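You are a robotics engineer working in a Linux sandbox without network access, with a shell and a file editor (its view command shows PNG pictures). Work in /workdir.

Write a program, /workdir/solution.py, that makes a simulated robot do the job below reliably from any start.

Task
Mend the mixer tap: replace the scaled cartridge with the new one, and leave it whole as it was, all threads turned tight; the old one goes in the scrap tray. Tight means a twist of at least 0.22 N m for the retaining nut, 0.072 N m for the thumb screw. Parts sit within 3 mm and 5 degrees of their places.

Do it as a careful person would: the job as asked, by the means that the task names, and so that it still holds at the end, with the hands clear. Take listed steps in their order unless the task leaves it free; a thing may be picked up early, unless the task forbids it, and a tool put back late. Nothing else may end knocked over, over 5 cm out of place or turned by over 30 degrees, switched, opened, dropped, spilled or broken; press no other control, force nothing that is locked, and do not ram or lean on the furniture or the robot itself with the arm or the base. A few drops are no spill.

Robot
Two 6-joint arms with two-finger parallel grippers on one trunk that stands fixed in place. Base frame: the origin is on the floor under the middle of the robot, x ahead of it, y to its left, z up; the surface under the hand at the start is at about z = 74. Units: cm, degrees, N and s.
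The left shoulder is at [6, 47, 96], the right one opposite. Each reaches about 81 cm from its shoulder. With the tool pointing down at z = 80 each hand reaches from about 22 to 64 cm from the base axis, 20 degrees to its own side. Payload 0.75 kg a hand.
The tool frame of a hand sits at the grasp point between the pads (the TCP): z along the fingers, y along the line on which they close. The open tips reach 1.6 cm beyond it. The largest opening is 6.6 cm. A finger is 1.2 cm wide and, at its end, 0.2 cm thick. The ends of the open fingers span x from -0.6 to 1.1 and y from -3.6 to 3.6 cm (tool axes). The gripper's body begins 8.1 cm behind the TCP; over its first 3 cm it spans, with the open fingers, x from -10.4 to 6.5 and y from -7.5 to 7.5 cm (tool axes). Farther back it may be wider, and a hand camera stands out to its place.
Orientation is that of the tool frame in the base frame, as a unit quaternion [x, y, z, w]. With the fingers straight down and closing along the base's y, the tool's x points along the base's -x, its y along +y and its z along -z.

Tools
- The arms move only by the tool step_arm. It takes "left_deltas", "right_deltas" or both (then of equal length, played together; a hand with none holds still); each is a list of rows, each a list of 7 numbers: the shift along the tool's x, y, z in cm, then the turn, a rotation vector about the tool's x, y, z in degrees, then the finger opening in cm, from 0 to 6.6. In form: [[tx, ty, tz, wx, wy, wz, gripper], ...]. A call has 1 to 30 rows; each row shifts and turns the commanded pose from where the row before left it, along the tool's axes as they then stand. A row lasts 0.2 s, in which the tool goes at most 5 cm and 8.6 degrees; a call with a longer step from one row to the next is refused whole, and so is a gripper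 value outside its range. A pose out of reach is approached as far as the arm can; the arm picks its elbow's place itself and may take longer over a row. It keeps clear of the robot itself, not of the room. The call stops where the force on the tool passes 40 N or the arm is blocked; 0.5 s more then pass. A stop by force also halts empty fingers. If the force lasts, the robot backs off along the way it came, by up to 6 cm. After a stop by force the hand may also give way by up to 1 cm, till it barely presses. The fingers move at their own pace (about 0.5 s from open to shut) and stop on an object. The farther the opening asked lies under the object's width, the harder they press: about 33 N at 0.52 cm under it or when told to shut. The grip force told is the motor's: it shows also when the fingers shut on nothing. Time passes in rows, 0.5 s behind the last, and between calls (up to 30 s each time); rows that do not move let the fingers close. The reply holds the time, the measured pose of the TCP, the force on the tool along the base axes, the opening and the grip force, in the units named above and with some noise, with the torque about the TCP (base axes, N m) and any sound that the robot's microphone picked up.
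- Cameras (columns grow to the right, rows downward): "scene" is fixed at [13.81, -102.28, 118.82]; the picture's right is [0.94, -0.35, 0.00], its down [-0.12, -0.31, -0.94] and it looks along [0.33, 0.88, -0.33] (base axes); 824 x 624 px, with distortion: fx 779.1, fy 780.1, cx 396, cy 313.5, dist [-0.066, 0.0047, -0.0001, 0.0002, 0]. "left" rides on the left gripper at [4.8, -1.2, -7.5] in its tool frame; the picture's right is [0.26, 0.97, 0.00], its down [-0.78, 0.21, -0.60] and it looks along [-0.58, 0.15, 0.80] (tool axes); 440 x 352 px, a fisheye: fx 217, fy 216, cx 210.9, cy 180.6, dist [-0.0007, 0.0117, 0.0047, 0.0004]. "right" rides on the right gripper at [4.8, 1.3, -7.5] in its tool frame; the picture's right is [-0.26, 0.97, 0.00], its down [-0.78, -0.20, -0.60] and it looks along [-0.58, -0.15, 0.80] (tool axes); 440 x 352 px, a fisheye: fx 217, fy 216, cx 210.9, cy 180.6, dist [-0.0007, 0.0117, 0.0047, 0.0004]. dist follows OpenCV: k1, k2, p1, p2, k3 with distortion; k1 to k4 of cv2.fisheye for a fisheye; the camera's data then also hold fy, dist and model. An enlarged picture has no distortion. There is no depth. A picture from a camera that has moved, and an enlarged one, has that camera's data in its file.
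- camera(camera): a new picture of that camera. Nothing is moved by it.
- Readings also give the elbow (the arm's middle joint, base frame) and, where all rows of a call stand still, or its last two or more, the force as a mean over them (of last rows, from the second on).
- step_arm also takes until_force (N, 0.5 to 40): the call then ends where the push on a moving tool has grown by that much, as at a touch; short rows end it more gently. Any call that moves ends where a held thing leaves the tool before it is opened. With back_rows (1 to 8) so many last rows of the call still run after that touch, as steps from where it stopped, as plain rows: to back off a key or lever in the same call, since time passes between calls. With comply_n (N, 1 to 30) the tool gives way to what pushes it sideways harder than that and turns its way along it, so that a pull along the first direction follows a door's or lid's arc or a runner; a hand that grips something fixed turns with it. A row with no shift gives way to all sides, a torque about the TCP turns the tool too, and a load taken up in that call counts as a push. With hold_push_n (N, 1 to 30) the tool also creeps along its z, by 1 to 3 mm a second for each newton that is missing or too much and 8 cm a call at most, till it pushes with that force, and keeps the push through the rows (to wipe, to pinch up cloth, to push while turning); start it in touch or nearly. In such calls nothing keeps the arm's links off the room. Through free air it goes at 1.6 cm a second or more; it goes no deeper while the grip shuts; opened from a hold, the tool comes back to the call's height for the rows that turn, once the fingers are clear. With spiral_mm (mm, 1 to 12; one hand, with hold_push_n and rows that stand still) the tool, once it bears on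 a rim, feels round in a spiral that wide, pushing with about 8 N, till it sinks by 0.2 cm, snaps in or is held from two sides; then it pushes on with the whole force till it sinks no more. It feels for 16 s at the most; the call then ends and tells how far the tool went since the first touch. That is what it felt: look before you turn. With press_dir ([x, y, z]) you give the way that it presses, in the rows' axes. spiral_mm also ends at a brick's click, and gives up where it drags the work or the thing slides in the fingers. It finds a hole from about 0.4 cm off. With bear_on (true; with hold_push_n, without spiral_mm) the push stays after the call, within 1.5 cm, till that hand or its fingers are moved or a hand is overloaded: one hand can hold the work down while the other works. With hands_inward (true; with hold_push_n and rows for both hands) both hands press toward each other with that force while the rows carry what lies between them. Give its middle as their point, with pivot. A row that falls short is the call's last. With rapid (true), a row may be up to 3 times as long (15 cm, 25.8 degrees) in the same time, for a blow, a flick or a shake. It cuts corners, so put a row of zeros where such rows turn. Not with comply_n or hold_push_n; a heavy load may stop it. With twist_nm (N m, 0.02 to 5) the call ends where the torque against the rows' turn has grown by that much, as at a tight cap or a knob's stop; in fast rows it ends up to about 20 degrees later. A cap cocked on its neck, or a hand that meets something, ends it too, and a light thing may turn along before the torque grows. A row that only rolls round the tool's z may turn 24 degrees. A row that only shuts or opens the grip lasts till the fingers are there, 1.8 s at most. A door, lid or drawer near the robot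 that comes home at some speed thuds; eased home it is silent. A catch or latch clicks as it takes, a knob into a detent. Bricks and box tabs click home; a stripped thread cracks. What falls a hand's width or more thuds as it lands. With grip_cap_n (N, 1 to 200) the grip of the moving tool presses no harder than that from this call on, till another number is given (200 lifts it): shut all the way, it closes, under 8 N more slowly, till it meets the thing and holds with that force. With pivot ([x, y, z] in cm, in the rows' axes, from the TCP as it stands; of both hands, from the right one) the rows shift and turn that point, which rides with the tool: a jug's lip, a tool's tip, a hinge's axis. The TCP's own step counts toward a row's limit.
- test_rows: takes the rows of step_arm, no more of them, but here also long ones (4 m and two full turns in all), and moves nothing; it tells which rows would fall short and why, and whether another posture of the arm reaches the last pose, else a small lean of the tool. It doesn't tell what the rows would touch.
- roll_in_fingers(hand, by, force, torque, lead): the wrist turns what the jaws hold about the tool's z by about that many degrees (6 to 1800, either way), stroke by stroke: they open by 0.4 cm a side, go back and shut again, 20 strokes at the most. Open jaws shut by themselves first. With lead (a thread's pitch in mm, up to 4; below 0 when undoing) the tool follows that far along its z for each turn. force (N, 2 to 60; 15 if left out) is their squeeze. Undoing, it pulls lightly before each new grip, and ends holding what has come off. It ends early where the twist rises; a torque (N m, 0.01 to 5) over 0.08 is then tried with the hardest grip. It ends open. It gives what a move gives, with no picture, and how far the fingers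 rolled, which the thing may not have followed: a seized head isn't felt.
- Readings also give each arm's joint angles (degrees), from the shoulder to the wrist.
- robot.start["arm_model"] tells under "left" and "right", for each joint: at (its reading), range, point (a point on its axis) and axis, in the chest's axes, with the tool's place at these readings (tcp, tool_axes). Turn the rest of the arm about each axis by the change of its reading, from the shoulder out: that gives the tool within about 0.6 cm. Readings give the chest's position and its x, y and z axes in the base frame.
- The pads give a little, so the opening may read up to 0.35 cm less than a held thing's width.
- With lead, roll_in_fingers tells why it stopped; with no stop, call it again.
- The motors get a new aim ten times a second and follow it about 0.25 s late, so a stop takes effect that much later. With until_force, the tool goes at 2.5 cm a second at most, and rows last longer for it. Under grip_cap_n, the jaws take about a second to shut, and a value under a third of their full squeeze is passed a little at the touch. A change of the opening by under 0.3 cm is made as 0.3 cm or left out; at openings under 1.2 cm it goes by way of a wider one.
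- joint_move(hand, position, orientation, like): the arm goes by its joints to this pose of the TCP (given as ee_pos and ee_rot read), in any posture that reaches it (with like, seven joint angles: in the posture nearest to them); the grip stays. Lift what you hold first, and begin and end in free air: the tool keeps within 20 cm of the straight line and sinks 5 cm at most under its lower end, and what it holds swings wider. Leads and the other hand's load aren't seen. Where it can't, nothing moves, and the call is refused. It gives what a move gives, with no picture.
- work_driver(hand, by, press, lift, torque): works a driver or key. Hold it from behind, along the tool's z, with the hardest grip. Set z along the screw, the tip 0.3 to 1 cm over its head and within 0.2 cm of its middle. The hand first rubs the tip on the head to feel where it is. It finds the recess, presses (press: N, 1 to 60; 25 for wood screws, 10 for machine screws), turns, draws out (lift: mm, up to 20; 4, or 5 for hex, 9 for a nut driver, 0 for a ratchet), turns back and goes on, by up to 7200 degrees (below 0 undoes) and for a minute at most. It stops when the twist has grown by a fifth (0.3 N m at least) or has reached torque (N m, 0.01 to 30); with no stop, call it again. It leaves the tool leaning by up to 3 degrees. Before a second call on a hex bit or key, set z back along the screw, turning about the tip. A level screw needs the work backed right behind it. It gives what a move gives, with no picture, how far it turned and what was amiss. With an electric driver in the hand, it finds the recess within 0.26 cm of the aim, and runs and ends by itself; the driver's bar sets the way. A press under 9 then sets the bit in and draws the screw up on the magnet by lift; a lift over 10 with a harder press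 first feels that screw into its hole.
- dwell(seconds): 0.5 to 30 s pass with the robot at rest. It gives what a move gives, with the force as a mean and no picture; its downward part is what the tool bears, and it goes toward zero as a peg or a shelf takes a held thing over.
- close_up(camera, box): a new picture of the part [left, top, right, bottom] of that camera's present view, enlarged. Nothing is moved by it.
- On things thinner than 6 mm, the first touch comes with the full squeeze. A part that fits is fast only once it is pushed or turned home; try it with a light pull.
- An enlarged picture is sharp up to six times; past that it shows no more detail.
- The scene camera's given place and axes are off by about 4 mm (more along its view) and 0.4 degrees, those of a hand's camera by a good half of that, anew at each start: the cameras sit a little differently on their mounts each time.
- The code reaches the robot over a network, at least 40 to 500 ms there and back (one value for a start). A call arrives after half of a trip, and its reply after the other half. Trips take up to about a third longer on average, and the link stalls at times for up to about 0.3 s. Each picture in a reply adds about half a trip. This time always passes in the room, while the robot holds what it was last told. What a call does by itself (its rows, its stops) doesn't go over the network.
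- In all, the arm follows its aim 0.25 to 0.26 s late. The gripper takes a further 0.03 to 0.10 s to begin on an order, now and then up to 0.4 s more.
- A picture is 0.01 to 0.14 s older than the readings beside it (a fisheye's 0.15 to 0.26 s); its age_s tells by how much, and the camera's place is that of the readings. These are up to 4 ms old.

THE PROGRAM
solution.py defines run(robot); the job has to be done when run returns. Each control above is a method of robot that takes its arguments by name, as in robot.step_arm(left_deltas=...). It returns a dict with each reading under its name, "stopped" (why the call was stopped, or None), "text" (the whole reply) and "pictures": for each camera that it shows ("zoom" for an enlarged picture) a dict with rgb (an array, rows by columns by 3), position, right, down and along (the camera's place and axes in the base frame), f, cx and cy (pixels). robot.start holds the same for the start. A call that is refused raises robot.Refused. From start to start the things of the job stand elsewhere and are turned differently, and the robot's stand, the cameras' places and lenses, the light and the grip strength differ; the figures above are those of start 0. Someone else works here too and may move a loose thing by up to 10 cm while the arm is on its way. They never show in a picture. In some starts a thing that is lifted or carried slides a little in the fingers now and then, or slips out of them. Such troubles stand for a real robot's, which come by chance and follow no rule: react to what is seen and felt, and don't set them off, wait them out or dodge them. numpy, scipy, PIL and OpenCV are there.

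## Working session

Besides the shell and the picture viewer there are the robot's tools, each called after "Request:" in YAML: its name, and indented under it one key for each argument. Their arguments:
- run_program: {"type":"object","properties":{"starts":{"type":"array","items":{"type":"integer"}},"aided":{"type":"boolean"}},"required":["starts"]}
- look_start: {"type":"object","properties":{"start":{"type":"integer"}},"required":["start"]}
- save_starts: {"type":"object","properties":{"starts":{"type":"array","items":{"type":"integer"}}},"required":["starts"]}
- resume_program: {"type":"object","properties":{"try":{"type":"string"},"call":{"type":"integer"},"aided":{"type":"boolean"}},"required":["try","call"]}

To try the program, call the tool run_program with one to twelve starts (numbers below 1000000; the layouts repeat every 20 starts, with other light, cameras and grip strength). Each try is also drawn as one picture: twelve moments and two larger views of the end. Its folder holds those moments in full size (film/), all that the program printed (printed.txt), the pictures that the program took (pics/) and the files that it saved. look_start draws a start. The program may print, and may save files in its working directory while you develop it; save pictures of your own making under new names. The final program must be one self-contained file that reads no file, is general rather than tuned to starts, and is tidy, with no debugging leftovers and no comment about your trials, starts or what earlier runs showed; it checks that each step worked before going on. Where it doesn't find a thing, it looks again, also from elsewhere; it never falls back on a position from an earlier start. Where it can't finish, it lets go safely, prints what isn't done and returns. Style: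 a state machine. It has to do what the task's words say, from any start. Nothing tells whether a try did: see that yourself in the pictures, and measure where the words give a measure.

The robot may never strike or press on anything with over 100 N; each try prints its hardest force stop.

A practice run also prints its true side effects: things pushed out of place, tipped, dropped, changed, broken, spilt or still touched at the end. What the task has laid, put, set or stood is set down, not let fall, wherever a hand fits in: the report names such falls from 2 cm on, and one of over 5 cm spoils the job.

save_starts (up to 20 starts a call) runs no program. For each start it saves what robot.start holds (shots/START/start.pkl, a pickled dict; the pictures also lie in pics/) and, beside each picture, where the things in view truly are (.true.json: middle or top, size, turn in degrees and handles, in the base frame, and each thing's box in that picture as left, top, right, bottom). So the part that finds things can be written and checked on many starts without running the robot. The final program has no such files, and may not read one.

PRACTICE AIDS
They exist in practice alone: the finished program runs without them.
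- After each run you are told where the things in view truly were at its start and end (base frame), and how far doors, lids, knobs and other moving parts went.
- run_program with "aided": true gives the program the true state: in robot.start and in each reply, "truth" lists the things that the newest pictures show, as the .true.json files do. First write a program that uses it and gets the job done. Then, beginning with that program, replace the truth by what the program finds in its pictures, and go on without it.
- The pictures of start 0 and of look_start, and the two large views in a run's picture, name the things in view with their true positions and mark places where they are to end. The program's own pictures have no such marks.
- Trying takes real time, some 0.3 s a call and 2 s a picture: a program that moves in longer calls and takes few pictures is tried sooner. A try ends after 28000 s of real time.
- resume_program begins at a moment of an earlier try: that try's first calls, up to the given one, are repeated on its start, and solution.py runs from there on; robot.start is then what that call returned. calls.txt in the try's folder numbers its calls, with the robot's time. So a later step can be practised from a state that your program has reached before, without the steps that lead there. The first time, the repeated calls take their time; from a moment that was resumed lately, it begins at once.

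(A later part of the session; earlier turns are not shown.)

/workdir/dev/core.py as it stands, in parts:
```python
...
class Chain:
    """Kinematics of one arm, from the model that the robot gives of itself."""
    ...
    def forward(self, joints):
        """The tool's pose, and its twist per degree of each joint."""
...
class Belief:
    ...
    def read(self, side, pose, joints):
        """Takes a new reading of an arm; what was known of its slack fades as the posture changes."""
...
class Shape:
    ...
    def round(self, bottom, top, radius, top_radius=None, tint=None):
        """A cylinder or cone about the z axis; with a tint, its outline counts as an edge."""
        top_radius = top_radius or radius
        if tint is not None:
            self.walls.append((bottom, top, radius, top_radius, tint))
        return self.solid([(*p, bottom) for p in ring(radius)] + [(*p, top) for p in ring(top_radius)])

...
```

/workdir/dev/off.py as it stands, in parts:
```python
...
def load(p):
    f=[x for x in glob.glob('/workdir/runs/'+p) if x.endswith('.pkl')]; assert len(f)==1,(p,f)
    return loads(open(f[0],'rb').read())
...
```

```bash
cd /workdir && python3 - <<'E'
import pickle, numpy as np
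np.set_printoptions(precision=2, suppress=True, linewidth=200)
o = pickle.load(open('runs/021_start2/id.pkl','rb'))
for r in o[:128]:
    print(f"{r['tag']:8s}{r['t']:6.1f} z {r['pose'][2,3]:6.2f} x {r['pose'][0,3]:6.2f} | aim", r['aim'][[1,2,4]], 'q', r['qr'][[1,2,4]], 'q-aim', (r['q']-r['aim'])[[1,2,4]], 'F', r['F'][[0,2]])
E
```

```text
jm         2.1 z  92.54 x  63.01 | aim [53.9  27.51 98.63] q [53.8 29.2 98.4] q-aim [-0.12  1.8  -0.31] F [-12.8  -1.9]
zero       3.2 z  92.55 x  63.04 | aim [53.9  27.51 98.63] q [53.9 29.2 98.3] q-aim [-0.16  1.86 -0.44] F [-8.2 -0.4]
zero       4.1 z  92.55 x  63.05 | aim [53.9  27.51 98.63] q [53.9 29.1 98.3] q-aim [-0.11  1.76 -0.39] F [-11.3  -0.5]
zero       5.0 z  92.54 x  63.06 | aim [53.9  27.51 98.63] q [53.9 29.1 98.3] q-aim [-0.06  1.69 -0.37] F [-11.3  -1.1]
zero       6.0 z  92.54 x  63.07 | aim [53.9  27.51 98.63] q [53.9 29.1 98.3] q-aim [-0.01  1.59 -0.32] F [-10.9  -0.6]
zero       6.9 z  92.49 x  63.12 | aim [53.9  27.51 98.63] q [54.1 28.9 98.4] q-aim [ 0.24  1.21 -0.19] F [-14.1  -1.5]
zero       7.8 z  92.49 x  63.13 | aim [53.9  27.51 98.63] q [54.1 28.8 98.4] q-aim [ 0.29  1.1  -0.14] F [-13.   -0.4]
dwell     13.5 z  92.48 x  63.17 | aim [53.9  27.51 98.63] q [54.2 28.7 98.4] q-aim [0.5  0.73 0.03] F [-8.4 -0.7]
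down.3    14.4 z  92.48 x  63.22 | aim [53.62 28.63 97.8 ] q [54.1 28.8 98.1] q-aim [0.42 0.29 0.21] F [0.1 1.1]
zero      15.3 z  92.45 x  63.22 | aim [53.62 28.63 97.8 ] q [54.1 28.8 98. ] q-aim [0.6  0.01 0.42] F [0.2 2.2]
zero      16.2 z  92.43 x  63.22 | aim [53.62 28.63 97.8 ] q [54.1 28.8 98. ] q-aim [0.59 0.07 0.38] F [-0.7  1.8]
down.3    17.1 z  92.15 x  63.28 | aim [53.39 29.65 97.  ] q [54.  29.6 97.3] q-aim [ 0.73 -0.26  0.44] F [3.2 2.6]
zero      18.0 z  92.13 x  63.28 | aim [53.39 29.65 97.  ] q [54.  29.6 97.3] q-aim [ 0.73 -0.21  0.39] F [3.  2.2]
zero      18.9 z  92.11 x  63.27 | aim [53.39 29.65 97.  ] q [54.1 29.6 97.3] q-aim [ 0.68 -0.07  0.31] F [3.7 2.7]
down.3    19.8 z  91.70 x  63.25 | aim [53.19 30.61 96.24] q [54.  30.6 96.5] q-aim [0.75 0.01 0.28] F [1.9 3.4]
zero      20.7 z  91.68 x  63.25 | aim [53.19 30.61 96.24] q [54.  30.6 96.5] q-aim [ 0.93 -0.29  0.51] F [1.6 2.3]
zero      21.6 z  91.66 x  63.24 | aim [53.19 30.61 96.24] q [54.  30.6 96.5] q-aim [ 0.87 -0.16  0.43] F [0.7 1.8]
down.3    22.6 z  91.40 x  63.28 | aim [53.02 31.51 95.51] q [53.9 31.3 95.9] q-aim [ 1.1  -0.66  0.71] F [5.2 2.9]
zero      23.5 z  91.36 x  63.28 | aim [53.02 31.51 95.51] q [53.9 31.4 95.8] q-aim [ 1.08 -0.55  0.62] F [5.  2.8]
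zero      24.4 z  91.32 x  63.26 | aim [53.02 31.51 95.51] q [53.9 31.4 95.8] q-aim [ 0.98 -0.29  0.45] F [4.  1.3]
up.3      25.3 z  91.31 x  63.23 | aim [53.19 30.61 96.24] q [54.  31.3 96. ] q-aim [ 0.87  0.53 -0.14] F [-9.  -1.1]
zero      26.2 z  91.32 x  63.23 | aim [53.19 30.61 96.24] q [54.  31.2 96. ] q-aim [ 0.87  0.49 -0.11] F [-8.1 -1.4]
zero      27.1 z  91.32 x  63.23 | aim [53.19 30.61 96.24] q [54.  31.2 96. ] q-aim [ 0.87  0.49 -0.11] F [-7.8 -1.3]
up.3      28.0 z  91.46 x  63.15 | aim [53.39 29.65 97.  ] q [54.1 30.8 96.6] q-aim [ 0.74  1.06 -0.31] F [-11.9  -2.3]
zero      28.9 z  91.47 x  63.15 | aim [53.39 29.65 97.  ] q [54.1 30.8 96.6] q-aim [ 0.56  1.38 -0.57] F [-10.4  -3.3]
zero      29.8 z  91.48 x  63.16 | aim [53.39 29.65 97.  ] q [54.1 30.7 96.6] q-aim [ 0.62  1.26 -0.5 ] F [-9.1 -1.5]
up.3      30.7 z  91.96 x  63.20 | aim [53.62 28.63 97.8 ] q [54.3 29.6 97.5] q-aim [ 0.63  0.89 -0.26] F [-12.9  -2.1]
zero      31.6 z  92.02 x  63.24 | aim [53.62 28.63 97.8 ] q [54.3 29.3 97.7] q-aim [ 0.68  0.67 -0.21] F [-12.3  -2.1]
zero      32.5 z  92.03 x  63.25 | aim [53.62 28.63 97.8 ] q [54.3 29.3 97.7] q-aim [ 0.73  0.55 -0.14] F [-11.4  -2.2]
up.3      33.4 z  92.49 x  63.28 | aim [53.9  27.51 98.63] q [54.7 27.6 98.8] q-aim [ 0.98 -0.22  0.39] F [-14.9  -2.9]
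zero      34.4 z  92.49 x  63.28 | aim [53.9  27.51 98.63] q [54.7 27.6 98.8] q-aim [ 0.98 -0.22  0.39] F [-13.8  -2.7]
zero      35.2 z  92.50 x  63.29 | aim [53.9  27.51 98.63] q [54.8 27.5 98.8] q-aim [ 1.05 -0.37  0.47] F [-13.1  -1.9]
down1.5   36.4 z  90.73 x  63.25 | aim [52.88 32.36 94.8 ] q [54.2 32.1 95.2] q-aim [ 1.28 -0.3   0.4 ] F [7.7 2.1]
zero      37.3 z  90.60 x  63.25 | aim [52.88 32.36 94.8 ] q [54.1 32.3 95. ] q-aim [ 1.42 -0.32  0.39] F [8.1 1.3]
zero      38.2 z  90.59 x  63.24 | aim [52.88 32.36 94.8 ] q [54.1 32.4 95. ] q-aim [ 1.37 -0.2   0.32] F [7.6 0.9]
zero      39.1 z  90.59 x  63.24 | aim [52.88 32.36 94.8 ] q [54.1 32.4 95. ] q-aim [ 1.37 -0.2   0.32] F [6.7 1.6]
zero      40.0 z  90.58 x  63.23 | aim [52.88 32.36 94.8 ] q [54.1 32.4 95. ] q-aim [ 1.32 -0.09  0.26] F [7.7 2.3]
up1.5     41.1 z  92.30 x  63.23 | aim [53.9  27.51 98.63] q [54.7 28.1 98.5] q-aim [ 0.59  0.89 -0.33] F [-12.7  -2.7]
zero      42.0 z  92.32 x  63.21 | aim [53.9  27.51 98.63] q [54.7 28.  98.6] q-aim [ 0.7   0.63 -0.07] F [-12.7  -2.8]
zero      42.9 z  92.33 x  63.22 | aim [53.9  27.51 98.63] q [54.7 28.  98.6] q-aim [ 0.76  0.51 -0.  ] F [-12.7  -2.4]
zero      43.8 z  92.33 x  63.22 | aim [53.9  27.51 98.63] q [54.7 27.9 98.6] q-aim [0.77 0.49 0.  ] F [-10.6  -2.3]
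zero      44.7 z  92.34 x  63.23 | aim [53.9  27.51 98.63] q [54.7 27.9 98.6] q-aim [0.82 0.37 0.07] F [-10.   -1.7]
roll      46.8 z  92.35 x  63.25 | aim [53.71 27.88 98.38] q [55.  27.4 98.9] q-aim [ 1.17 -0.34  0.5 ] F [5.  1.8]
zero      47.7 z  92.33 x  63.25 | aim [53.71 27.88 98.38] q [55.  27.4 98.9] q-aim [ 1.17 -0.28  0.46] F [3.8 1.9]
zero      48.6 z  92.32 x  63.25 | aim [53.71 27.88 98.38] q [55.  27.5 98.9] q-aim [ 1.15 -0.24  0.43] F [4.1 1.5]
roll      50.8 z  92.13 x  63.24 | aim [53.9  27.51 98.63] q [54.9 27.9 98.6] q-aim [ 0.99  0.45 -0.06] F [4.1 1.5]
zero      51.7 z  92.13 x  63.24 | aim [53.9  27.51 98.63] q [54.9 27.9 98.6] q-aim [ 0.99  0.45 -0.06] F [2.2 1.5]
zero      52.6 z  92.12 x  63.24 | aim [53.9  27.51 98.63] q [54.9 27.9 98.6] q-aim [ 0.98  0.48 -0.08] F [3.4 0.3]
roll      54.7 z  91.98 x  63.20 | aim [53.71 27.88 98.38] q [54.9 28.3 98.4] q-aim [ 1.11  0.5  -0.01] F [5.6 1.9]
zero      55.6 z  91.98 x  63.20 | aim [53.71 27.88 98.38] q [54.9 28.3 98.4] q-aim [ 1.11  0.5  -0.01] F [4.3 0.4]
zero      56.5 z  91.98 x  63.20 | aim [53.71 27.88 98.38] q [54.9 28.3 98.4] q-aim [ 1.11  0.5  -0.01] F [5.1 1.1]
roll      58.6 z  92.25 x  63.23 | aim [53.9  27.51 98.63] q [55.1 27.3 99.1] q-aim [ 1.26 -0.31  0.54] F [-11.7  -1.9]
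in.2      59.5 z  91.73 x  63.01 | aim [52.67 29.9  97.49] q [54.8 29.  98.4] q-aim [ 2.   -0.72  0.79] F [11.1  1. ]
zero      60.4 z  91.71 x  63.00 | aim [52.67 29.9  97.49] q [54.7 29.1 98.4] q-aim [ 2.13 -0.92  0.97] F [12.1  2.8]
in.2      61.3 z  90.95 x  62.76 | aim [51.56 32.01 96.47] q [54.4 31.2 97.3] q-aim [ 2.83 -0.79  0.82] F [19.1  0.9]
zero      62.2 z  90.99 x  62.76 | aim [51.56 32.01 96.47] q [54.4 31.2 97.3] q-aim [ 2.66 -0.54  0.63] F [18.1  0.6]
in.2      63.1 z  91.00 x  62.51 | aim [50.56 33.93 95.56] q [53.  33.8 96.1] q-aim [2.38 0.   0.37] F [18.6  0.6]
zero      64.0 z  91.04 x  62.50 | aim [50.56 33.93 95.56] q [52.9 33.8 96.1] q-aim [2.34 0.   0.41] F [11.6  0. ]
out.2     65.0 z  91.38 x  62.62 | aim [51.56 32.01 96.47] q [53.  33.  96.4] q-aim [ 1.43  1.07 -0.09] F [-4.5 -3.1]
zero      65.9 z  91.41 x  62.63 | aim [51.56 32.01 96.47] q [53.  33.  96.5] q-aim [1.48 0.91 0.01] F [-4.6 -4. ]
out.2     66.8 z  92.55 x  63.03 | aim [52.67 29.9  97.49] q [53.7 29.5 98.2] q-aim [ 1.   -0.37  0.63] F [-14.7  -1.9]
zero      67.7 z  92.56 x  63.04 | aim [52.67 29.9  97.49] q [53.7 29.4 98.2] q-aim [ 1.05 -0.5   0.71] F [-14.2  -1.7]
out.2     68.6 z  92.48 x  63.23 | aim [53.9  27.51 98.63] q [55.  27.1 99.2] q-aim [ 0.98 -0.22  0.5 ] F [-14.8  -2.4]
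zero      69.5 z  92.49 x  63.24 | aim [53.9  27.51 98.63] q [55.  27.1 99.2] q-aim [ 1.04 -0.35  0.57] F [-12.3  -2.6]
jm        70.7 z  91.19 x  61.26 | aim [45.31 43.77 90.96] q [47.9 43.2 91.7] q-aim [ 2.53 -0.54  0.76] F [17.1  0.8]
zero      71.6 z  91.17 x  61.27 | aim [45.31 43.77 90.96] q [47.8 43.3 91.6] q-aim [ 2.43 -0.32  0.53] F [15.8  0.7]
zero      72.5 z  91.19 x  61.26 | aim [45.31 43.77 90.96] q [47.8 43.4 91.6] q-aim [ 2.39 -0.29  0.53] F [15.3  1.6]
zero      73.4 z  91.21 x  61.26 | aim [45.31 43.77 90.96] q [47.8 43.4 91.6] q-aim [ 2.39 -0.32  0.57] F [15.1  0.9]
zero      74.3 z  91.22 x  61.26 | aim [45.31 43.77 90.96] q [47.7 43.4 91.6] q-aim [ 2.39 -0.34  0.59] F [13.7  0.6]
zero      75.2 z  91.24 x  61.26 | aim [45.31 43.77 90.96] q [47.7 43.4 91.6] q-aim [ 2.39 -0.37  0.62] F [12.7  0.2]
zero      76.2 z  91.25 x  61.27 | aim [45.31 43.77 90.96] q [47.7 43.4 91.6] q-aim [ 2.42 -0.45  0.67] F [13.3 -0.9]
dwell     81.8 z  91.15 x  61.22 | aim [45.31 43.77 90.96] q [47.5 44.  91.1] q-aim [2.25 0.06 0.32] F [15.7  0.1]
down.3    82.8 z  91.16 x  61.27 | aim [45.3  44.36 90.38] q [47.4 44.1 90.9] q-aim [ 2.16 -0.37  0.62] F [14.6  0.3]
zero      83.7 z  91.17 x  61.27 | aim [45.3  44.36 90.38] q [47.4 44.1 90.9] q-aim [ 2.15 -0.38  0.63] F [12.7  1.6]
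zero      84.6 z  91.19 x  61.27 | aim [45.3  44.36 90.38] q [47.4 44.1 90.9] q-aim [ 2.02 -0.18  0.45] F [12.2 -0.3]
down.3    85.5 z  90.89 x  61.26 | aim [45.3  44.94 89.81] q [47.3 44.8 90.2] q-aim [ 2.02 -0.17  0.44] F [13.5  0.9]
zero      86.4 z  90.90 x  61.26 | aim [45.3  44.94 89.81] q [47.3 44.8 90.2] q-aim [ 2.01 -0.18  0.46] F [12.9  1. ]
zero      87.3 z  90.91 x  61.25 | aim [45.3  44.94 89.81] q [47.3 44.8 90.2] q-aim [ 1.98 -0.14  0.45] F [12.7  1.5]
down.3    88.2 z  90.67 x  61.25 | aim [45.31 45.49 89.24] q [47.3 45.4 89.7] q-aim [ 1.87 -0.06  0.36] F [13.5  1. ]
zero      89.1 z  90.63 x  61.24 | aim [45.31 45.49 89.24] q [47.2 45.5 89.6] q-aim [1.85 0.07 0.26] F [13.9  0.3]
zero      90.0 z  90.64 x  61.24 | aim [45.31 45.49 89.24] q [47.2 45.5 89.6] q-aim [1.85 0.05 0.28] F [12.9  0.9]
down.3    90.9 z  90.55 x  61.32 | aim [45.33 46.03 88.68] q [47.2 45.7 89.1] q-aim [ 1.84 -0.34  0.45] F [11.7  2. ]
zero      91.8 z  90.55 x  61.31 | aim [45.33 46.03 88.68] q [47.2 45.8 89. ] q-aim [ 1.8  -0.27  0.42] F [10.9  1.4]
zero      92.7 z  90.55 x  61.31 | aim [45.33 46.03 88.68] q [47.1 45.8 89. ] q-aim [ 1.8  -0.27  0.42] F [9.6 0.3]
up.3      93.6 z  90.55 x  61.27 | aim [45.31 45.49 89.24] q [47.1 45.8 89.2] q-aim [ 1.82  0.27 -0.03] F [ 0.9 -2.7]
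zero      94.5 z  90.56 x  61.27 | aim [45.31 45.49 89.24] q [47.1 45.8 89.2] q-aim [ 1.82  0.25 -0.01] F [ 5.4 -1.8]
zero      95.5 z  90.58 x  61.27 | aim [45.31 45.49 89.24] q [47.1 45.8 89.2] q-aim [1.82 0.22 0.02] F [ 4.3 -0.8]
up.3      96.3 z  90.62 x  61.12 | aim [45.3  44.94 89.81] q [47.1 45.7 89.7] q-aim [1.85 0.67 0.  ] F [-1.6 -3.4]
zero      97.3 z  90.66 x  61.13 | aim [45.3  44.94 89.81] q [47.1 45.7 89.8] q-aim [1.87 0.55 0.1 ] F [-0.5 -3.2]
zero      98.2 z  90.69 x  61.12 | aim [45.3  44.94 89.81] q [47.1 45.6 89.8] q-aim [ 1.72  0.78 -0.09] F [-1.2 -3.1]
up.3      99.1 z  91.12 x  61.20 | aim [45.3  44.36 90.38] q [47.1 44.8 90.4] q-aim [ 1.66  0.63 -0.11] F [-4.4 -2.7]
zero     100.0 z  91.14 x  61.21 | aim [45.3  44.36 90.38] q [47.1 44.8 90.4] q-aim [ 1.69  0.54 -0.05] F [ 0.3 -2.1]
zero     100.9 z  91.17 x  61.21 | aim [45.3  44.36 90.38] q [47.1 44.8 90.4] q-aim [1.68 0.49 0.  ] F [ 0.3 -1.5]
up.3     101.8 z  91.42 x  61.23 | aim [45.31 43.77 90.96] q [47.1 44.3 90.9] q-aim [ 1.71  0.53 -0.07] F [-4.5 -2.3]
zero     102.7 z  91.46 x  61.25 | aim [45.31 43.77 90.96] q [47.1 44.2 91. ] q-aim [1.78 0.34 0.06] F [-4.5 -3.1]
zero     103.6 z  91.49 x  61.26 | aim [45.31 43.77 90.96] q [47.  44.1 91. ] q-aim [ 1.68  0.46 -0.07] F [-4.4 -2.6]
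down1.5  104.7 z  90.34 x  61.27 | aim [45.36 46.55 88.14] q [46.9 46.6 88.4] q-aim [1.55 0.02 0.26] F [10.4  0.5]
zero     105.6 z  90.32 x  61.26 | aim [45.36 46.55 88.14] q [46.9 46.7 88.3] q-aim [ 1.65 -0.11  0.41] F [9.6 1.2]
zero     106.5 z  90.32 x  61.26 | aim [45.36 46.55 88.14] q [46.9 46.7 88.3] q-aim [ 1.65 -0.11  0.41] F [8.6 0.7]
zero     107.4 z  90.32 x  61.25 | aim [45.36 46.55 88.14] q [46.9 46.7 88.3] q-aim [ 1.62 -0.06  0.39] F [8.8 1.9]
zero     108.3 z  90.31 x  61.25 | aim [45.36 46.55 88.14] q [46.9 46.7 88.3] q-aim [ 1.62 -0.04  0.37] F [8.2 1.2]
up1.5    109.4 z  91.32 x  61.14 | aim [45.31 43.77 90.96] q [47.  44.7 90.8] q-aim [ 1.68  0.78 -0.06] F [-3.4 -3. ]
zero     110.3 z  91.37 x  61.15 | aim [45.31 43.77 90.96] q [46.9 44.6 90.8] q-aim [ 1.58  0.87 -0.16] F [-3.3 -3.3]
zero     111.3 z  91.41 x  61.15 | aim [45.31 43.77 90.96] q [46.9 44.6 90.9] q-aim [ 1.58  0.81 -0.09] F [-2.2 -3.4]
zero     112.2 z  91.44 x  61.16 | aim [45.31 43.77 90.96] q [46.9 44.5 90.9] q-aim [ 1.61  0.69 -0.01] F [-1.4 -2.7]
zero     113.1 z  91.46 x  61.19 | aim [45.31 43.77 90.96] q [46.9 44.5 90.9] q-aim [ 1.57  0.71 -0.11] F [-2.1 -2.7]
roll     115.2 z  91.55 x  61.23 | aim [45.21 43.96 90.8 ] q [46.9 44.4 90.8] q-aim [ 1.58  0.53 -0.04] F [ 4.6 -0.4]
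zero     116.1 z  91.56 x  61.24 | aim [45.21 43.96 90.8 ] q [46.8 44.4 90.8] q-aim [1.65 0.38 0.08] F [ 0.4 -1.4]
zero     117.0 z  91.58 x  61.25 | aim [45.21 43.96 90.8 ] q [46.8 44.4 90.8] q-aim [1.68 0.28 0.14] F [-0.2 -1.9]
roll     119.1 z  91.58 x  61.27 | aim [45.31 43.77 90.96] q [46.8 44.4 90.7] q-aim [ 1.56  0.51 -0.12] F [ 7.  -0.5]
zero     120.0 z  91.60 x  61.26 | aim [45.31 43.77 90.96] q [46.8 44.4 90.8] q-aim [ 1.53  0.53 -0.11] F [ 2.7 -2.1]
zero     120.9 z  91.61 x  61.26 | aim [45.31 43.77 90.96] q [46.8 44.4 90.8] q-aim [ 1.52  0.51 -0.09] F [ 2.  -1.4]
roll     123.0 z  91.62 x  61.19 | aim [45.21 43.96 90.8 ] q [46.8 44.4 90.9] q-aim [ 1.44  0.65 -0.03] F [-4.2 -3.6]
zero     123.9 z  91.64 x  61.20 | aim [45.21 43.96 90.8 ] q [46.7 44.4 90.9] q-aim [1.47 0.57 0.03] F [-1.7 -1.9]
zero     124.8 z  91.66 x  61.21 | aim [45.21 43.96 90.8 ] q [46.7 44.4 90.9] q-aim [1.45 0.55 0.02] F [-1.6 -2.8]
roll     127.0 z  91.89 x  61.33 | aim [45.31 43.77 90.96] q [46.7 44.  91. ] q-aim [1.47 0.07 0.17] F [8.2 1.4]
in.2     127.8 z  91.23 x  61.06 | aim [44.63 45.03 90.38] q [46.6 45.5 90.3] q-aim [2.1  0.19 0.11] F [16.3  0.6]
zero     128.8 z  91.24 x  61.05 | aim [44.63 45.03 90.38] q [46.6 45.5 90.3] q-aim [ 1.94  0.46 -0.11] F [16.3 -0.2]
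in.2     129.7 z  91.19 x  60.83 | aim [43.97 46.25 89.83] q [46.  46.7 89.8] q-aim [ 2.02  0.42 -0.04] F [16.4 -0.2]
zero     130.6 z  91.19 x  60.82 | aim [43.97 46.25 89.83] q [46.  46.7 89.7] q-aim [ 1.99  0.48 -0.07] F [15.5  0.7]
in.2     131.5 z  91.20 x  60.72 | aim [43.32 47.43 89.29] q [45.5 47.5 89.3] q-aim [ 2.31 -0.1   0.2 ] F [15.9  0.8]
zero     132.4 z  91.21 x  60.72 | aim [43.32 47.43 89.29] q [45.5 47.6 89.3] q-aim [2.18 0.1  0.01] F [15.5  0.9]
out.2    133.3 z  91.28 x  60.73 | aim [43.97 46.25 89.83] q [45.5 47.4 89.4] q-aim [ 1.44  1.32 -0.59] F [-2.7 -3.9]
zero     134.2 z  91.31 x  60.75 | aim [43.97 46.25 89.83] q [45.5 47.4 89.4] q-aim [ 1.5   1.17 -0.49] F [-2.9 -2.7]
out.2    135.1 z  91.96 x  61.06 | aim [44.63 45.03 90.38] q [45.5 46.1 89.9] q-aim [ 0.97  0.88 -0.36] F [-7.8 -3. ]
zero     136.0 z  91.98 x  61.07 | aim [44.63 45.03 90.38] q [45.5 46.  89.9] q-aim [ 1.    0.78 -0.29] F [-8.2 -2.2]
out.2    136.9 z  92.44 x  61.24 | aim [45.31 43.77 90.96] q [45.6 45.  90.4] q-aim [ 0.33  1.14 -0.44] F [-12.8  -2. ]
zero     137.8 z  92.45 x  61.24 | aim [45.31 43.77 90.96] q [45.6 45.  90.4] q-aim [ 0.33  1.12 -0.42] F [-8.1 -1. ]
```

```bash
cd /workdir/dev && cat off.py | head -40; python3 - <<'E'
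import pickle, numpy as np
exec(open('core.py').read())
np.set_printoptions(precision=2, suppress=True, linewidth=200)
s = pickle.load(open('../shots/2/start.pkl','rb')); ch = Chain(s,'right')
o = pickle.load(open('../runs/021_start2/id.pkl','rb'))
T=[];D=[]
for r in o:
    P,J = ch.forward(r['qr']); R=P[:3,:3]
    tau = np.degrees(J[:3].T @ (R.T @ r['F']))/100 + J[3:].T @ (R.T @ r['T'])
    T.append(tau); D.append(r['qr']-r['aim'])
    r['tau']=tau
T=np.array(T);D=np.array(D)
for k in range(3):
    sl=slice(64*k,64*k+64)
    for i in range(6):
        a,b=np.polyfit(T[sl,i],D[sl,i],1); print(k,i,'deg/Nm %.3f off %.2f'%(a,b),'res %.3f'%np.std(D[sl,i]-a*T[sl,i]-b),'tau range',T[sl,i].min().round(2),T[sl,i].max().round(2), 'D range', D[sl,i].min().round(2), D[sl,i].max().round(2))
for r in o[:64]+o[128:]:
    print(f"{r['tag']:8s}{r['t']:6.1f} z {r['pose'][2,3]:6.2f} x {r['pose'][0,3]:6.2f} | q", r['qr'][[1,2,4]], 'q-aim', (r['qr']-r['aim'])[[1,2,4]], 'tau', r['tau'][[1,2,4]])
E
```

```text
import glob,os
STATE=''
exec(open('/workdir/dev/core.py').read()); exec(open('/workdir/dev/devlib.py').read())
def load(p):
    f=[x for x in glob.glob('/workdir/runs/'+p) if x.endswith('.pkl')]; assert len(f)==1,(p,f)
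    return loads(open(f[0],'rb').read())
def grid(ims,cols,out='/tmp/m.jpg',size=None):
    if size: ims=[cv2.resize(i,(size,int(size*i.shape[0]/i.shape[1])),interpolation=cv2.INTER_AREA) for i in ims]
    h=max(i.shape[0] for i in ims); w=max(i.shape[1] for i in ims); rows=-(-len(ims)//cols)
    M=np.zeros((rows*h,cols*w,3),np.uint8)
    for k,i in enumerate(ims): M[k//cols*h:k//cols*h+i.shape[0],k%cols*w:k%cols*w+i.shape[1]]=i
    cv2.imwrite(out,M)
def rect(view,pose,z,half,n=560,c=(0,0),step=.5):
    """top view of plane z of a frame (pose in camera frame)"""
    u=(np.arange(n)+.5)/n*2*half-half; X,Y=np.meshgrid(u+c[0],-u+c[1]); P=np.stack([X,Y,X*0+z],-1)
    im=np.ascontiguousarray(view.sample(view.project(apply(pose,P)),view.rgb)[:,:,::-1])
    im=(255*(im/255)**.7).astype(np.uint8)
    for g in np.arange(-12,12,step):
        for h in np.arange(-12,12,step):
            a,b=(g-c[0]+half)/2/half*n,(half-h+c[1])/2/half*n
            if 0<a<n and 0<b<n: cv2.circle(im,(int(a),int(b)),2 if g==0 or h==0 else 1,(0,255,0) if g%1==0 and h%1==0 else (255,0,255),-1)
    return im
def adjust(make,p0,items,free,iters=6,show=True,extra=None):
    """items: (view, pose in cam, cov, blockers)"""
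    p=dict(p0); poses=[it[1] for it in items]; fits=[]
    for it in range(iters):
        n=len(free); H=np.diag([1/.15**2]*n); g=-H@np.array([p[k]-p0[k] for k in free]); fits=[]
        for v,M,C,bl in items:
            f=Fit(v,make(**p),M,C,bl); fits.append(f)
            if f.share<.3: continue
            pose=M@from_twist(f.twist); eye=invert(pose)[:3,3]; rows=make(**p).edges(eye); at,normal,tint,motion=f.trace()
            allp=v.project(apply(pose,rows[:,:3])); idx=np.array([np.argmin(np.abs(allp-a).sum(1)) for a in at])
            steps=np.arange(-3,3.1,.25); look=v.edginess(at[:,None]+normal[:,None]*steps[:,None],normal,tint,1.0,True)
            k=look.argmax(1); r=steps[k]; w=np.tanh(np.maximum(look.max(1),0)/.03)*(k>0)*(k<len(steps)-1)/(1+r**2)*min(1,100/len(at))
            J=[]
            for key in free:
                r2=make(**{**p,key:p[key]+1e-4}).edges(eye)
                J.append(((v.project(apply(pose,r2[idx,:3]))-at)*normal).sum(1)/1e-4 if len(r2)==len(rows) else 0*r)
            J=np.array(J).T; A=np.einsum('ni,nij->nj',normal,motion); S=np.linalg.inv(f.prior)
            Haa=A.T*w@A+S; Hap=A.T*w@J; ga=A.T@(w*r)-S@f.twist
0 0 deg/Nm -0.002 off -0.00 res 0.038 tau range -0.78 0.63 D range -0.19 0.02
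0 1 deg/Nm -0.171 off 0.99 res 0.561 tau range -1.91 2.28 D range -0.1 2.84
0 2 deg/Nm 0.199 off 0.21 res 0.530 tau range -3.45 3.03 D range -0.9 1.69
0 3 deg/Nm 0.172 off -0.05 res 0.048 tau range -0.27 0.27 D range -0.2 0.0
0 4 deg/Nm -0.113 off 0.20 res 0.287 tau range -3.62 2.83 D range -0.4 0.91
0 5 deg/Nm 2.080 off 0.03 res 0.126 tau range -0.07 0.05 D range -0.24 0.55
1 0 deg/Nm 0.001 off 0.01 res 0.004 tau range -0.61 0.75 D range 0.01 0.02
1 1 deg/Nm -0.192 off 1.80 res 0.370 tau range -1.56 2.13 D range 0.29 2.59
1 2 deg/Nm 0.186 off 0.48 res 0.268 tau range -3.53 3.0 D range -0.57 1.23
1 3 deg/Nm 0.015 off -0.00 res 0.034 tau range -0.31 0.29 D range -0.13 0.07
1 4 deg/Nm -0.156 off -0.07 res 0.219 tau range -3.19 2.36 D range -0.56 0.74
1 5 deg/Nm 0.888 off 0.05 res 0.147 tau range -0.05 0.05 D range -0.53 0.56
2 0 deg/Nm -0.026 off -0.07 res 0.044 tau range -0.7 0.71 D range -0.09 0.02
2 1 deg/Nm 0.159 off 1.08 res 0.361 tau range -1.3 1.66 D range 0.37 1.82
2 2 deg/Nm 0.202 off 0.70 res 0.147 tau range -2.72 1.72 D range 0.15 1.24
2 3 deg/Nm 0.024 off 0.05 res 0.050 tau range -0.27 0.3 D range -0.03 0.1
2 4 deg/Nm -0.186 off -0.32 res 0.171 tau range -1.89 0.93 D range -0.76 0.06
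2 5 deg/Nm 2.887 off 0.06 res 0.138 tau range -0.06 0.06 D range -0.32 0.56
jm         2.1 z  92.54 x  63.01 | q [53.8 29.2 98.4] q-aim [-0.1   1.69 -0.23] tau [1.66 2.78 2.69]
zero       3.2 z  92.55 x  63.04 | q [53.9 29.2 98.3] q-aim [ 0.    1.69 -0.33] tau [0.71 1.66 1.84]
zero       4.1 z  92.55 x  63.05 | q [53.9 29.1 98.3] q-aim [ 0.    1.59 -0.33] tau [0.82 2.14 2.4 ]
zero       5.0 z  92.54 x  63.06 | q [53.9 29.1 98.3] q-aim [ 0.    1.59 -0.33] tau [1.13 2.28 2.36]
zero       6.0 z  92.54 x  63.07 | q [53.9 29.1 98.3] q-aim [ 0.    1.59 -0.33] tau [0.83 2.06 2.28]
zero       6.9 z  92.49 x  63.12 | q [54.1 28.9 98.4] q-aim [ 0.2   1.39 -0.23] tau [1.38 2.76 2.83]
zero       7.8 z  92.49 x  63.13 | q [54.1 28.8 98.4] q-aim [ 0.2   1.29 -0.23] tau [0.7  2.25 2.61]
dwell     13.5 z  92.48 x  63.17 | q [54.2 28.7 98.4] q-aim [ 0.3   1.19 -0.23] tau [0.69 1.56 1.66]
down.3    14.4 z  92.48 x  63.22 | q [54.1 28.8 98.1] q-aim [0.48 0.17 0.3 ] tau [-0.42 -0.13  0.19]
zero      15.3 z  92.45 x  63.22 | q [54.1 28.8 98. ] q-aim [0.48 0.17 0.2 ] tau [-1.1  -0.51  0.14]
zero      16.2 z  92.43 x  63.22 | q [54.1 28.8 98. ] q-aim [0.48 0.17 0.2 ] tau [-0.86 -0.27  0.3 ]
down.3    17.1 z  92.15 x  63.28 | q [54.  29.6 97.3] q-aim [ 0.61 -0.05  0.3 ] tau [-1.43 -1.12 -0.45]
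zero      18.0 z  92.13 x  63.28 | q [54.  29.6 97.3] q-aim [ 0.61 -0.05  0.3 ] tau [-1.16 -0.94 -0.38]
zero      18.9 z  92.11 x  63.27 | q [54.1 29.6 97.3] q-aim [ 0.71 -0.05  0.3 ] tau [-1.53 -1.25 -0.57]
down.3    19.8 z  91.70 x  63.25 | q [54.  30.6 96.5] q-aim [ 0.81 -0.01  0.26] tau [-1.85 -1.15 -0.19]
zero      20.7 z  91.68 x  63.25 | q [54.  30.6 96.5] q-aim [ 0.81 -0.01  0.26] tau [-1.2  -0.76 -0.12]
zero      21.6 z  91.66 x  63.24 | q [54.  30.6 96.5] q-aim [ 0.81 -0.01  0.26] tau [-0.85 -0.44  0.08]
down.3    22.6 z  91.40 x  63.28 | q [53.9 31.3 95.9] q-aim [ 0.88 -0.21  0.39] tau [-1.69 -1.55 -0.82]
zero      23.5 z  91.36 x  63.28 | q [53.9 31.4 95.8] q-aim [ 0.88 -0.11  0.29] tau [-1.63 -1.49 -0.78]
zero      24.4 z  91.32 x  63.26 | q [53.9 31.4 95.8] q-aim [ 0.88 -0.11  0.29] tau [-0.75 -0.9  -0.61]
up.3      25.3 z  91.31 x  63.23 | q [54.  31.3 96. ] q-aim [ 0.81  0.69 -0.24] tau [0.85 1.7  1.59]
zero      26.2 z  91.32 x  63.23 | q [54.  31.2 96. ] q-aim [ 0.81  0.59 -0.24] tau [0.97 1.62 1.4 ]
zero      27.1 z  91.32 x  63.23 | q [54.  31.2 96. ] q-aim [ 0.81  0.59 -0.24] tau [0.9  1.54 1.34]
up.3      28.0 z  91.46 x  63.15 | q [54.1 30.8 96.6] q-aim [ 0.71  1.15 -0.4 ] tau [1.65 2.53 2.16]
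zero      28.9 z  91.47 x  63.15 | q [54.1 30.8 96.6] q-aim [ 0.71  1.15 -0.4 ] tau [2.16 2.57 1.86]
zero      29.8 z  91.48 x  63.16 | q [54.1 30.7 96.6] q-aim [ 0.71  1.05 -0.4 ] tau [1.08 1.82 1.62]
up.3      30.7 z  91.96 x  63.20 | q [54.3 29.6 97.5] q-aim [ 0.68  0.97 -0.3 ] tau [1.52 2.57 2.36]
zero      31.6 z  92.02 x  63.24 | q [54.3 29.3 97.7] q-aim [ 0.68  0.67 -0.1 ] tau [1.52 2.49 2.28]
zero      32.5 z  92.03 x  63.25 | q [54.3 29.3 97.7] q-aim [ 0.68  0.67 -0.1 ] tau [1.53 2.36 2.09]
up.3      33.4 z  92.49 x  63.28 | q [54.7 27.6 98.8] q-aim [0.8  0.09 0.17] tau [1.98 3.03 2.76]
zero      34.4 z  92.49 x  63.28 | q [54.7 27.6 98.8] q-aim [0.8  0.09 0.17] tau [1.82 2.78 2.54]
zero      35.2 z  92.50 x  63.29 | q [54.8 27.5 98.8] q-aim [ 0.9  -0.01  0.17] tau [1.36 2.46 2.42]
down1.5   36.4 z  90.73 x  63.25 | q [54.2 32.1 95.2] q-aim [ 1.32 -0.26  0.4 ] tau [-1.42 -1.82 -1.34]
zero      37.3 z  90.60 x  63.25 | q [54.1 32.3 95. ] q-aim [ 1.22 -0.06  0.2 ] tau [-1.   -1.68 -1.44]
zero      38.2 z  90.59 x  63.24 | q [54.1 32.4 95. ] q-aim [1.22 0.04 0.2 ] tau [-0.73 -1.45 -1.32]
zero      39.1 z  90.59 x  63.24 | q [54.1 32.4 95. ] q-aim [1.22 0.04 0.2 ] tau [-1.14 -1.55 -1.19]
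zero      40.0 z  90.58 x  63.23 | q [54.1 32.4 95. ] q-aim [1.22 0.04 0.2 ] tau [-1.56 -1.9  -1.36]
up1.5     41.1 z  92.30 x  63.23 | q [54.7 28.1 98.5] q-aim [ 0.8   0.59 -0.13] tau [1.83 2.66 2.33]
zero      42.0 z  92.32 x  63.21 | q [54.7 28.  98.6] q-aim [ 0.8   0.49 -0.03] tau [1.89 2.69 2.34]
zero      42.9 z  92.33 x  63.22 | q [54.7 28.  98.6] q-aim [ 0.8   0.49 -0.03] tau [1.68 2.6  2.37]
zero      43.8 z  92.33 x  63.22 | q [54.7 27.9 98.6] q-aim [ 0.8   0.39 -0.03] tau [1.57 2.25 1.98]
zero      44.7 z  92.34 x  63.23 | q [54.7 27.9 98.6] q-aim [ 0.8   0.39 -0.03] tau [1.2  1.97 1.85]
roll      46.8 z  92.35 x  63.25 | q [55.  27.4 98.9] q-aim [ 1.29 -0.48  0.52] tau [-1.04 -1.16 -0.82]
zero      47.7 z  92.33 x  63.25 | q [55.  27.4 98.9] q-aim [ 1.29 -0.48  0.52] tau [-1.09 -1.02 -0.61]
zero      48.6 z  92.32 x  63.25 | q [55.  27.5 98.9] q-aim [ 1.29 -0.38  0.52] tau [-0.85 -0.94 -0.65]
roll      50.8 z  92.13 x  63.24 | q [54.9 27.9 98.6] q-aim [ 1.    0.39 -0.03] tau [-0.93 -1.01 -0.72]
zero      51.7 z  92.13 x  63.24 | q [54.9 27.9 98.6] q-aim [ 1.    0.39 -0.03] tau [-0.89 -0.75 -0.38]
zero      52.6 z  92.12 x  63.24 | q [54.9 27.9 98.6] q-aim [ 1.    0.39 -0.03] tau [-0.2  -0.54 -0.58]
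roll      54.7 z  91.98 x  63.20 | q [54.9 28.3 98.4] q-aim [1.19 0.42 0.02] tau [-1.11 -1.27 -0.91]
zero      55.6 z  91.98 x  63.20 | q [54.9 28.3 98.4] q-aim [1.19 0.42 0.02] tau [-0.24 -0.66 -0.7 ]
zero      56.5 z  91.98 x  63.20 | q [54.9 28.3 98.4] q-aim [1.19 0.42 0.02] tau [-0.69 -1.01 -0.86]
roll      58.6 z  92.25 x  63.23 | q [55.1 27.3 99.1] q-aim [ 1.2  -0.21  0.47] tau [1.36 2.27 2.17]
in.2      59.5 z  91.73 x  63.01 | q [54.8 29.  98.4] q-aim [ 2.13 -0.9   0.91] tau [-0.88 -1.98 -2.04]
zero      60.4 z  91.71 x  63.00 | q [54.7 29.1 98.4] q-aim [ 2.03 -0.8   0.91] tau [-1.91 -2.64 -2.19]
in.2      61.3 z  90.95 x  62.76 | q [54.4 31.2 97.3] q-aim [ 2.84 -0.81  0.83] tau [-1.29 -3.45 -3.62]
zero      62.2 z  90.99 x  62.76 | q [54.4 31.2 97.3] q-aim [ 2.84 -0.81  0.83] tau [-1.04 -3.16 -3.39]
in.2      63.1 z  91.00 x  62.51 | q [53.  33.8 96.1] q-aim [ 2.44 -0.13  0.54] tau [-1.07 -3.38 -3.51]
zero      64.0 z  91.04 x  62.50 | q [52.9 33.8 96.1] q-aim [ 2.34 -0.13  0.54] tau [-0.49 -2.03 -2.23]
out.2     65.0 z  91.38 x  62.62 | q [53.  33.  96.4] q-aim [ 1.44  0.99 -0.07] tau [1.77 1.52 0.68]
zero      65.9 z  91.41 x  62.63 | q [53.  33.  96.5] q-aim [1.44 0.99 0.03] tau [2.28 1.79 0.69]
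out.2     66.8 z  92.55 x  63.03 | q [53.7 29.5 98.2] q-aim [ 1.03 -0.4   0.71] tau [1.41 2.79 2.75]
zero      67.7 z  92.56 x  63.04 | q [53.7 29.4 98.2] q-aim [ 1.03 -0.5   0.71] tau [1.29 2.66 2.67]
out.2     68.6 z  92.48 x  63.23 | q [55.  27.1 99.2] q-aim [ 1.1  -0.41  0.57] tau [1.7  2.86 2.75]
zero      69.5 z  92.49 x  63.24 | q [55.  27.1 99.2] q-aim [ 1.1  -0.41  0.57] tau [1.73 2.52 2.25]
jm       139.5 z  91.84 x  51.84 | q [24.6 82.9 74.5] q-aim [ 1.82  0.18 -0.05] tau [ 0.02 -2.46 -1.77]
zero     140.4 z  91.82 x  51.81 | q [24.5 83.  74.5] q-aim [ 1.72  0.28 -0.05] tau [ 0.36 -2.04 -1.59]
zero     141.3 z  91.83 x  51.81 | q [24.5 83.  74.5] q-aim [ 1.72  0.28 -0.05] tau [ 0.08 -2.14 -1.51]
zero     142.2 z  91.84 x  51.80 | q [24.5 83.  74.5] q-aim [ 1.72  0.28 -0.05] tau [-0.32 -2.72 -1.77]
zero     143.1 z  91.85 x  51.80 | q [24.5 83.1 74.5] q-aim [ 1.72  0.38 -0.05] tau [-0.11 -2.25 -1.54]
zero     144.1 z  91.86 x  51.79 | q [24.4 83.1 74.5] q-aim [ 1.62  0.38 -0.05] tau [ 0.11 -1.77 -1.26]
zero     145.0 z  91.87 x  51.79 | q [24.4 83.1 74.5] q-aim [ 1.62  0.38 -0.05] tau [ 0.   -2.3  -1.64]
dwell    150.7 z  91.94 x  51.75 | q [24.3 83.2 74.4] q-aim [ 1.52  0.48 -0.15] tau [ 0.54 -1.32 -1.17]
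down.3   151.6 z  91.90 x  51.79 | q [24.3 83.3 74.1] q-aim [1.36 0.24 0.05] tau [-0.16 -2.28 -1.51]
zero     152.5 z  91.90 x  51.79 | q [24.2 83.3 74.1] q-aim [1.26 0.24 0.05] tau [-0.36 -2.09 -1.25]
zero     153.4 z  91.90 x  51.78 | q [24.2 83.4 74.1] q-aim [1.26 0.34 0.05] tau [-0.07 -1.71 -1.15]
down.3   154.3 z  91.74 x  51.78 | q [24.2 83.7 73.6] q-aim [1.1  0.31 0.04] tau [-0.03 -1.72 -1.13]
zero     155.2 z  91.74 x  51.78 | q [24.2 83.7 73.6] q-aim [1.1  0.31 0.04] tau [-0.66 -2.14 -1.17]
zero     156.1 z  91.73 x  51.77 | q [24.2 83.7 73.6] q-aim [1.1  0.31 0.04] tau [-0.19 -1.51 -0.92]
down.3   157.0 z  91.56 x  51.77 | q [24.2 84.1 73. ] q-aim [ 0.93  0.39 -0.06] tau [-0.28 -1.4  -0.77]
zero     157.9 z  91.55 x  51.76 | q [24.2 84.2 72.9] q-aim [ 0.93  0.49 -0.16] tau [-0.26 -1.49 -0.85]
zero     158.8 z  91.55 x  51.75 | q [24.1 84.2 72.9] q-aim [ 0.83  0.49 -0.16] tau [-0.21 -1.36 -0.79]
down.3   159.7 z  91.45 x  51.84 | q [24.1 84.4 72.5] q-aim [ 0.65  0.37 -0.06] tau [-0.48 -1.16 -0.51]
zero     160.6 z  91.43 x  51.83 | q [24.1 84.4 72.4] q-aim [ 0.65  0.37 -0.16] tau [-0.51 -1.22 -0.52]
zero     161.5 z  91.42 x  51.82 | q [24.1 84.4 72.4] q-aim [ 0.65  0.37 -0.16] tau [-0.37 -0.82 -0.3 ]
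up.3     162.4 z  91.41 x  51.76 | q [24.1 84.4 72.5] q-aim [ 0.83  0.69 -0.56] tau [ 0.02 -0.25 -0.32]
zero     163.3 z  91.42 x  51.76 | q [24.1 84.4 72.5] q-aim [ 0.83  0.69 -0.56] tau [ 0.46  0.21 -0.18]
zero     164.2 z  91.42 x  51.76 | q [24.1 84.4 72.5] q-aim [ 0.83  0.69 -0.56] tau [ 0.34 -0.24 -0.47]
up.3     165.2 z  91.42 x  51.65 | q [24.1 84.4 72.8] q-aim [ 1.    1.01 -0.76] tau [ 0.49  0.03 -0.36]
zero     166.1 z  91.46 x  51.61 | q [24.1 84.4 73.1] q-aim [ 1.    1.01 -0.46] tau [1.24 1.01 0.04]
zero     167.0 z  91.48 x  51.62 | q [24.1 84.4 73.1] q-aim [ 1.    1.01 -0.46] tau [0.86 0.79 0.08]
up.3     167.9 z  91.53 x  51.54 | q [24.1 84.3 73.4] q-aim [ 1.16  1.24 -0.65] tau [1.31 1.28 0.2 ]
zero     168.8 z  91.60 x  51.58 | q [24.1 84.2 73.5] q-aim [ 1.16  1.14 -0.55] tau [1.23 1.26 0.23]
zero     169.7 z  91.62 x  51.59 | q [24.1 84.1 73.5] q-aim [ 1.16  1.04 -0.55] tau [1.16 1.31 0.3 ]
up.3     170.6 z  91.85 x  51.63 | q [24.1 83.6 74.1] q-aim [ 1.32  0.88 -0.45] tau [1.66 1.42 0.15]
zero     171.5 z  91.88 x  51.64 | q [24.1 83.6 74.1] q-aim [ 1.32  0.88 -0.45] tau [1.28 1.28 0.19]
zero     172.4 z  91.92 x  51.65 | q [24.1 83.6 74.1] q-aim [ 1.32  0.88 -0.45] tau [1.02 0.95 0.1 ]
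down1.5  173.5 z  91.47 x  51.91 | q [24.  84.5 72. ] q-aim [ 0.37  0.15 -0.07] tau [-0.83 -0.74 -0.04]
zero     174.4 z  91.41 x  51.88 | q [24.  84.6 72. ] q-aim [ 0.37  0.25 -0.07] tau [-1.3  -1.05 -0.05]
zero     175.3 z  91.39 x  51.87 | q [24.  84.6 71.9] q-aim [ 0.37  0.25 -0.17] tau [-0.95 -0.82 -0.03]
zero     176.2 z  91.37 x  51.86 | q [24.1 84.7 71.9] q-aim [ 0.47  0.35 -0.17] tau [-0.54 -0.45  0.04]
zero     177.1 z  91.36 x  51.85 | q [24.1 84.7 71.9] q-aim [ 0.47  0.35 -0.17] tau [-0.77 -0.81 -0.13]
up1.5    178.2 z  91.82 x  51.59 | q [24.1 83.7 74. ] q-aim [ 1.32  0.98 -0.55] tau [1.14 1.16 0.2 ]
zero     179.2 z  91.86 x  51.61 | q [24.1 83.7 74.1] q-aim [ 1.32  0.98 -0.45] tau [1.38 1.32 0.19]
zero     180.1 z  91.87 x  51.62 | q [24.1 83.7 74.1] q-aim [ 1.32  0.98 -0.45] tau [1.38 1.07 0.03]
zero     181.0 z  91.90 x  51.64 | q [24.  83.6 74.1] q-aim [ 1.22  0.88 -0.45] tau [1.23 1.1  0.13]
zero     181.9 z  91.92 x  51.65 | q [24.  83.6 74.1] q-aim [ 1.22  0.88 -0.45] tau [1.29 1.14 0.11]
roll     184.0 z  92.02 x  51.63 | q [24.  83.4 74.4] q-aim [ 1.28  0.6  -0.04] tau [0.44 0.36 0.07]
zero     184.9 z  92.04 x  51.64 | q [24.  83.4 74.4] q-aim [ 1.28  0.6  -0.04] tau [ 0.79  0.53 -0.04]
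zero     185.8 z  92.06 x  51.65 | q [24.  83.4 74.4] q-aim [ 1.28  0.6  -0.04] tau [ 0.82  0.32 -0.2 ]
roll     187.9 z  92.12 x  51.66 | q [24.  83.3 74.5] q-aim [ 1.22  0.58 -0.05] tau [ 0.64  0.23 -0.08]
zero     188.8 z  92.13 x  51.66 | q [23.9 83.3 74.5] q-aim [ 1.12  0.58 -0.05] tau [ 0.6   0.22 -0.1 ]
zero     189.7 z  92.15 x  51.67 | q [23.9 83.3 74.5] q-aim [ 1.12  0.58 -0.05] tau [ 0.38  0.06 -0.07]
roll     191.8 z  92.20 x  51.70 | q [23.9 83.2 74.5] q-aim [1.18 0.4  0.06] tau [ 0.23 -1.06 -0.78]
zero     192.7 z  92.20 x  51.71 | q [23.9 83.3 74.4] q-aim [ 1.18  0.5  -0.04] tau [ 0.17 -1.43 -1.  ]
zero     193.7 z  92.21 x  51.71 | q [23.9 83.3 74.4] q-aim [ 1.18  0.5  -0.04] tau [ 0.4  -1.3  -1.04]
roll     195.8 z  92.23 x  51.68 | q [23.9 83.3 74.5] q-aim [ 1.12  0.58 -0.05] tau [1.04 1.1  0.2 ]
in.2     196.7 z  92.06 x  51.62 | q [23.9 83.6 74.2] q-aim [ 1.5   0.28 -0.13] tau [-0.17 -2.2  -1.47]
zero     197.6 z  92.06 x  51.61 | q [23.8 83.6 74.2] q-aim [ 1.4   0.28 -0.13] tau [ 0.36 -2.01 -1.54]
in.2     198.5 z  91.85 x  51.35 | q [23.7 84.4 74. ] q-aim [ 1.68  0.48 -0.11] tau [ 0.09 -2.35 -1.65]
zero     199.4 z  91.87 x  51.35 | q [23.6 84.4 73.9] q-aim [ 1.58  0.48 -0.21] tau [ 0.52 -1.82 -1.52]
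in.2     200.3 z  91.92 x  51.17 | q [23.3 84.8 73.8] q-aim [ 1.66  0.29 -0.09] tau [ 0.22 -2.58 -1.89]
zero     201.2 z  91.93 x  51.14 | q [23.2 84.9 73.8] q-aim [ 1.56  0.39 -0.09] tau [ 0.15 -2.04 -1.44]
out.2    202.1 z  91.95 x  51.15 | q [23.2 84.9 73.8] q-aim [ 1.18  0.98 -0.31] tau [ 0.98  0.4  -0.15]
zero     203.0 z  91.97 x  51.16 | q [23.2 84.9 73.8] q-aim [ 1.18  0.98 -0.31] tau [1.24 0.93 0.1 ]
out.2    203.9 z  92.16 x  51.32 | q [23.2 84.5 73.8] q-aim [ 0.8   1.18 -0.53] tau [0.92 1.31 0.44]
zero     204.8 z  92.18 x  51.34 | q [23.2 84.5 73.9] q-aim [ 0.8   1.18 -0.43] tau [1.29 1.6  0.44]
out.2    205.7 z  92.46 x  51.57 | q [23.2 83.9 74.1] q-aim [ 0.42  1.18 -0.45] tau [0.46 1.72 0.93]
zero     206.6 z  92.47 x  51.58 | q [23.2 83.9 74.1] q-aim [ 0.42  1.18 -0.45] tau [0.85 1.65 0.74]
```

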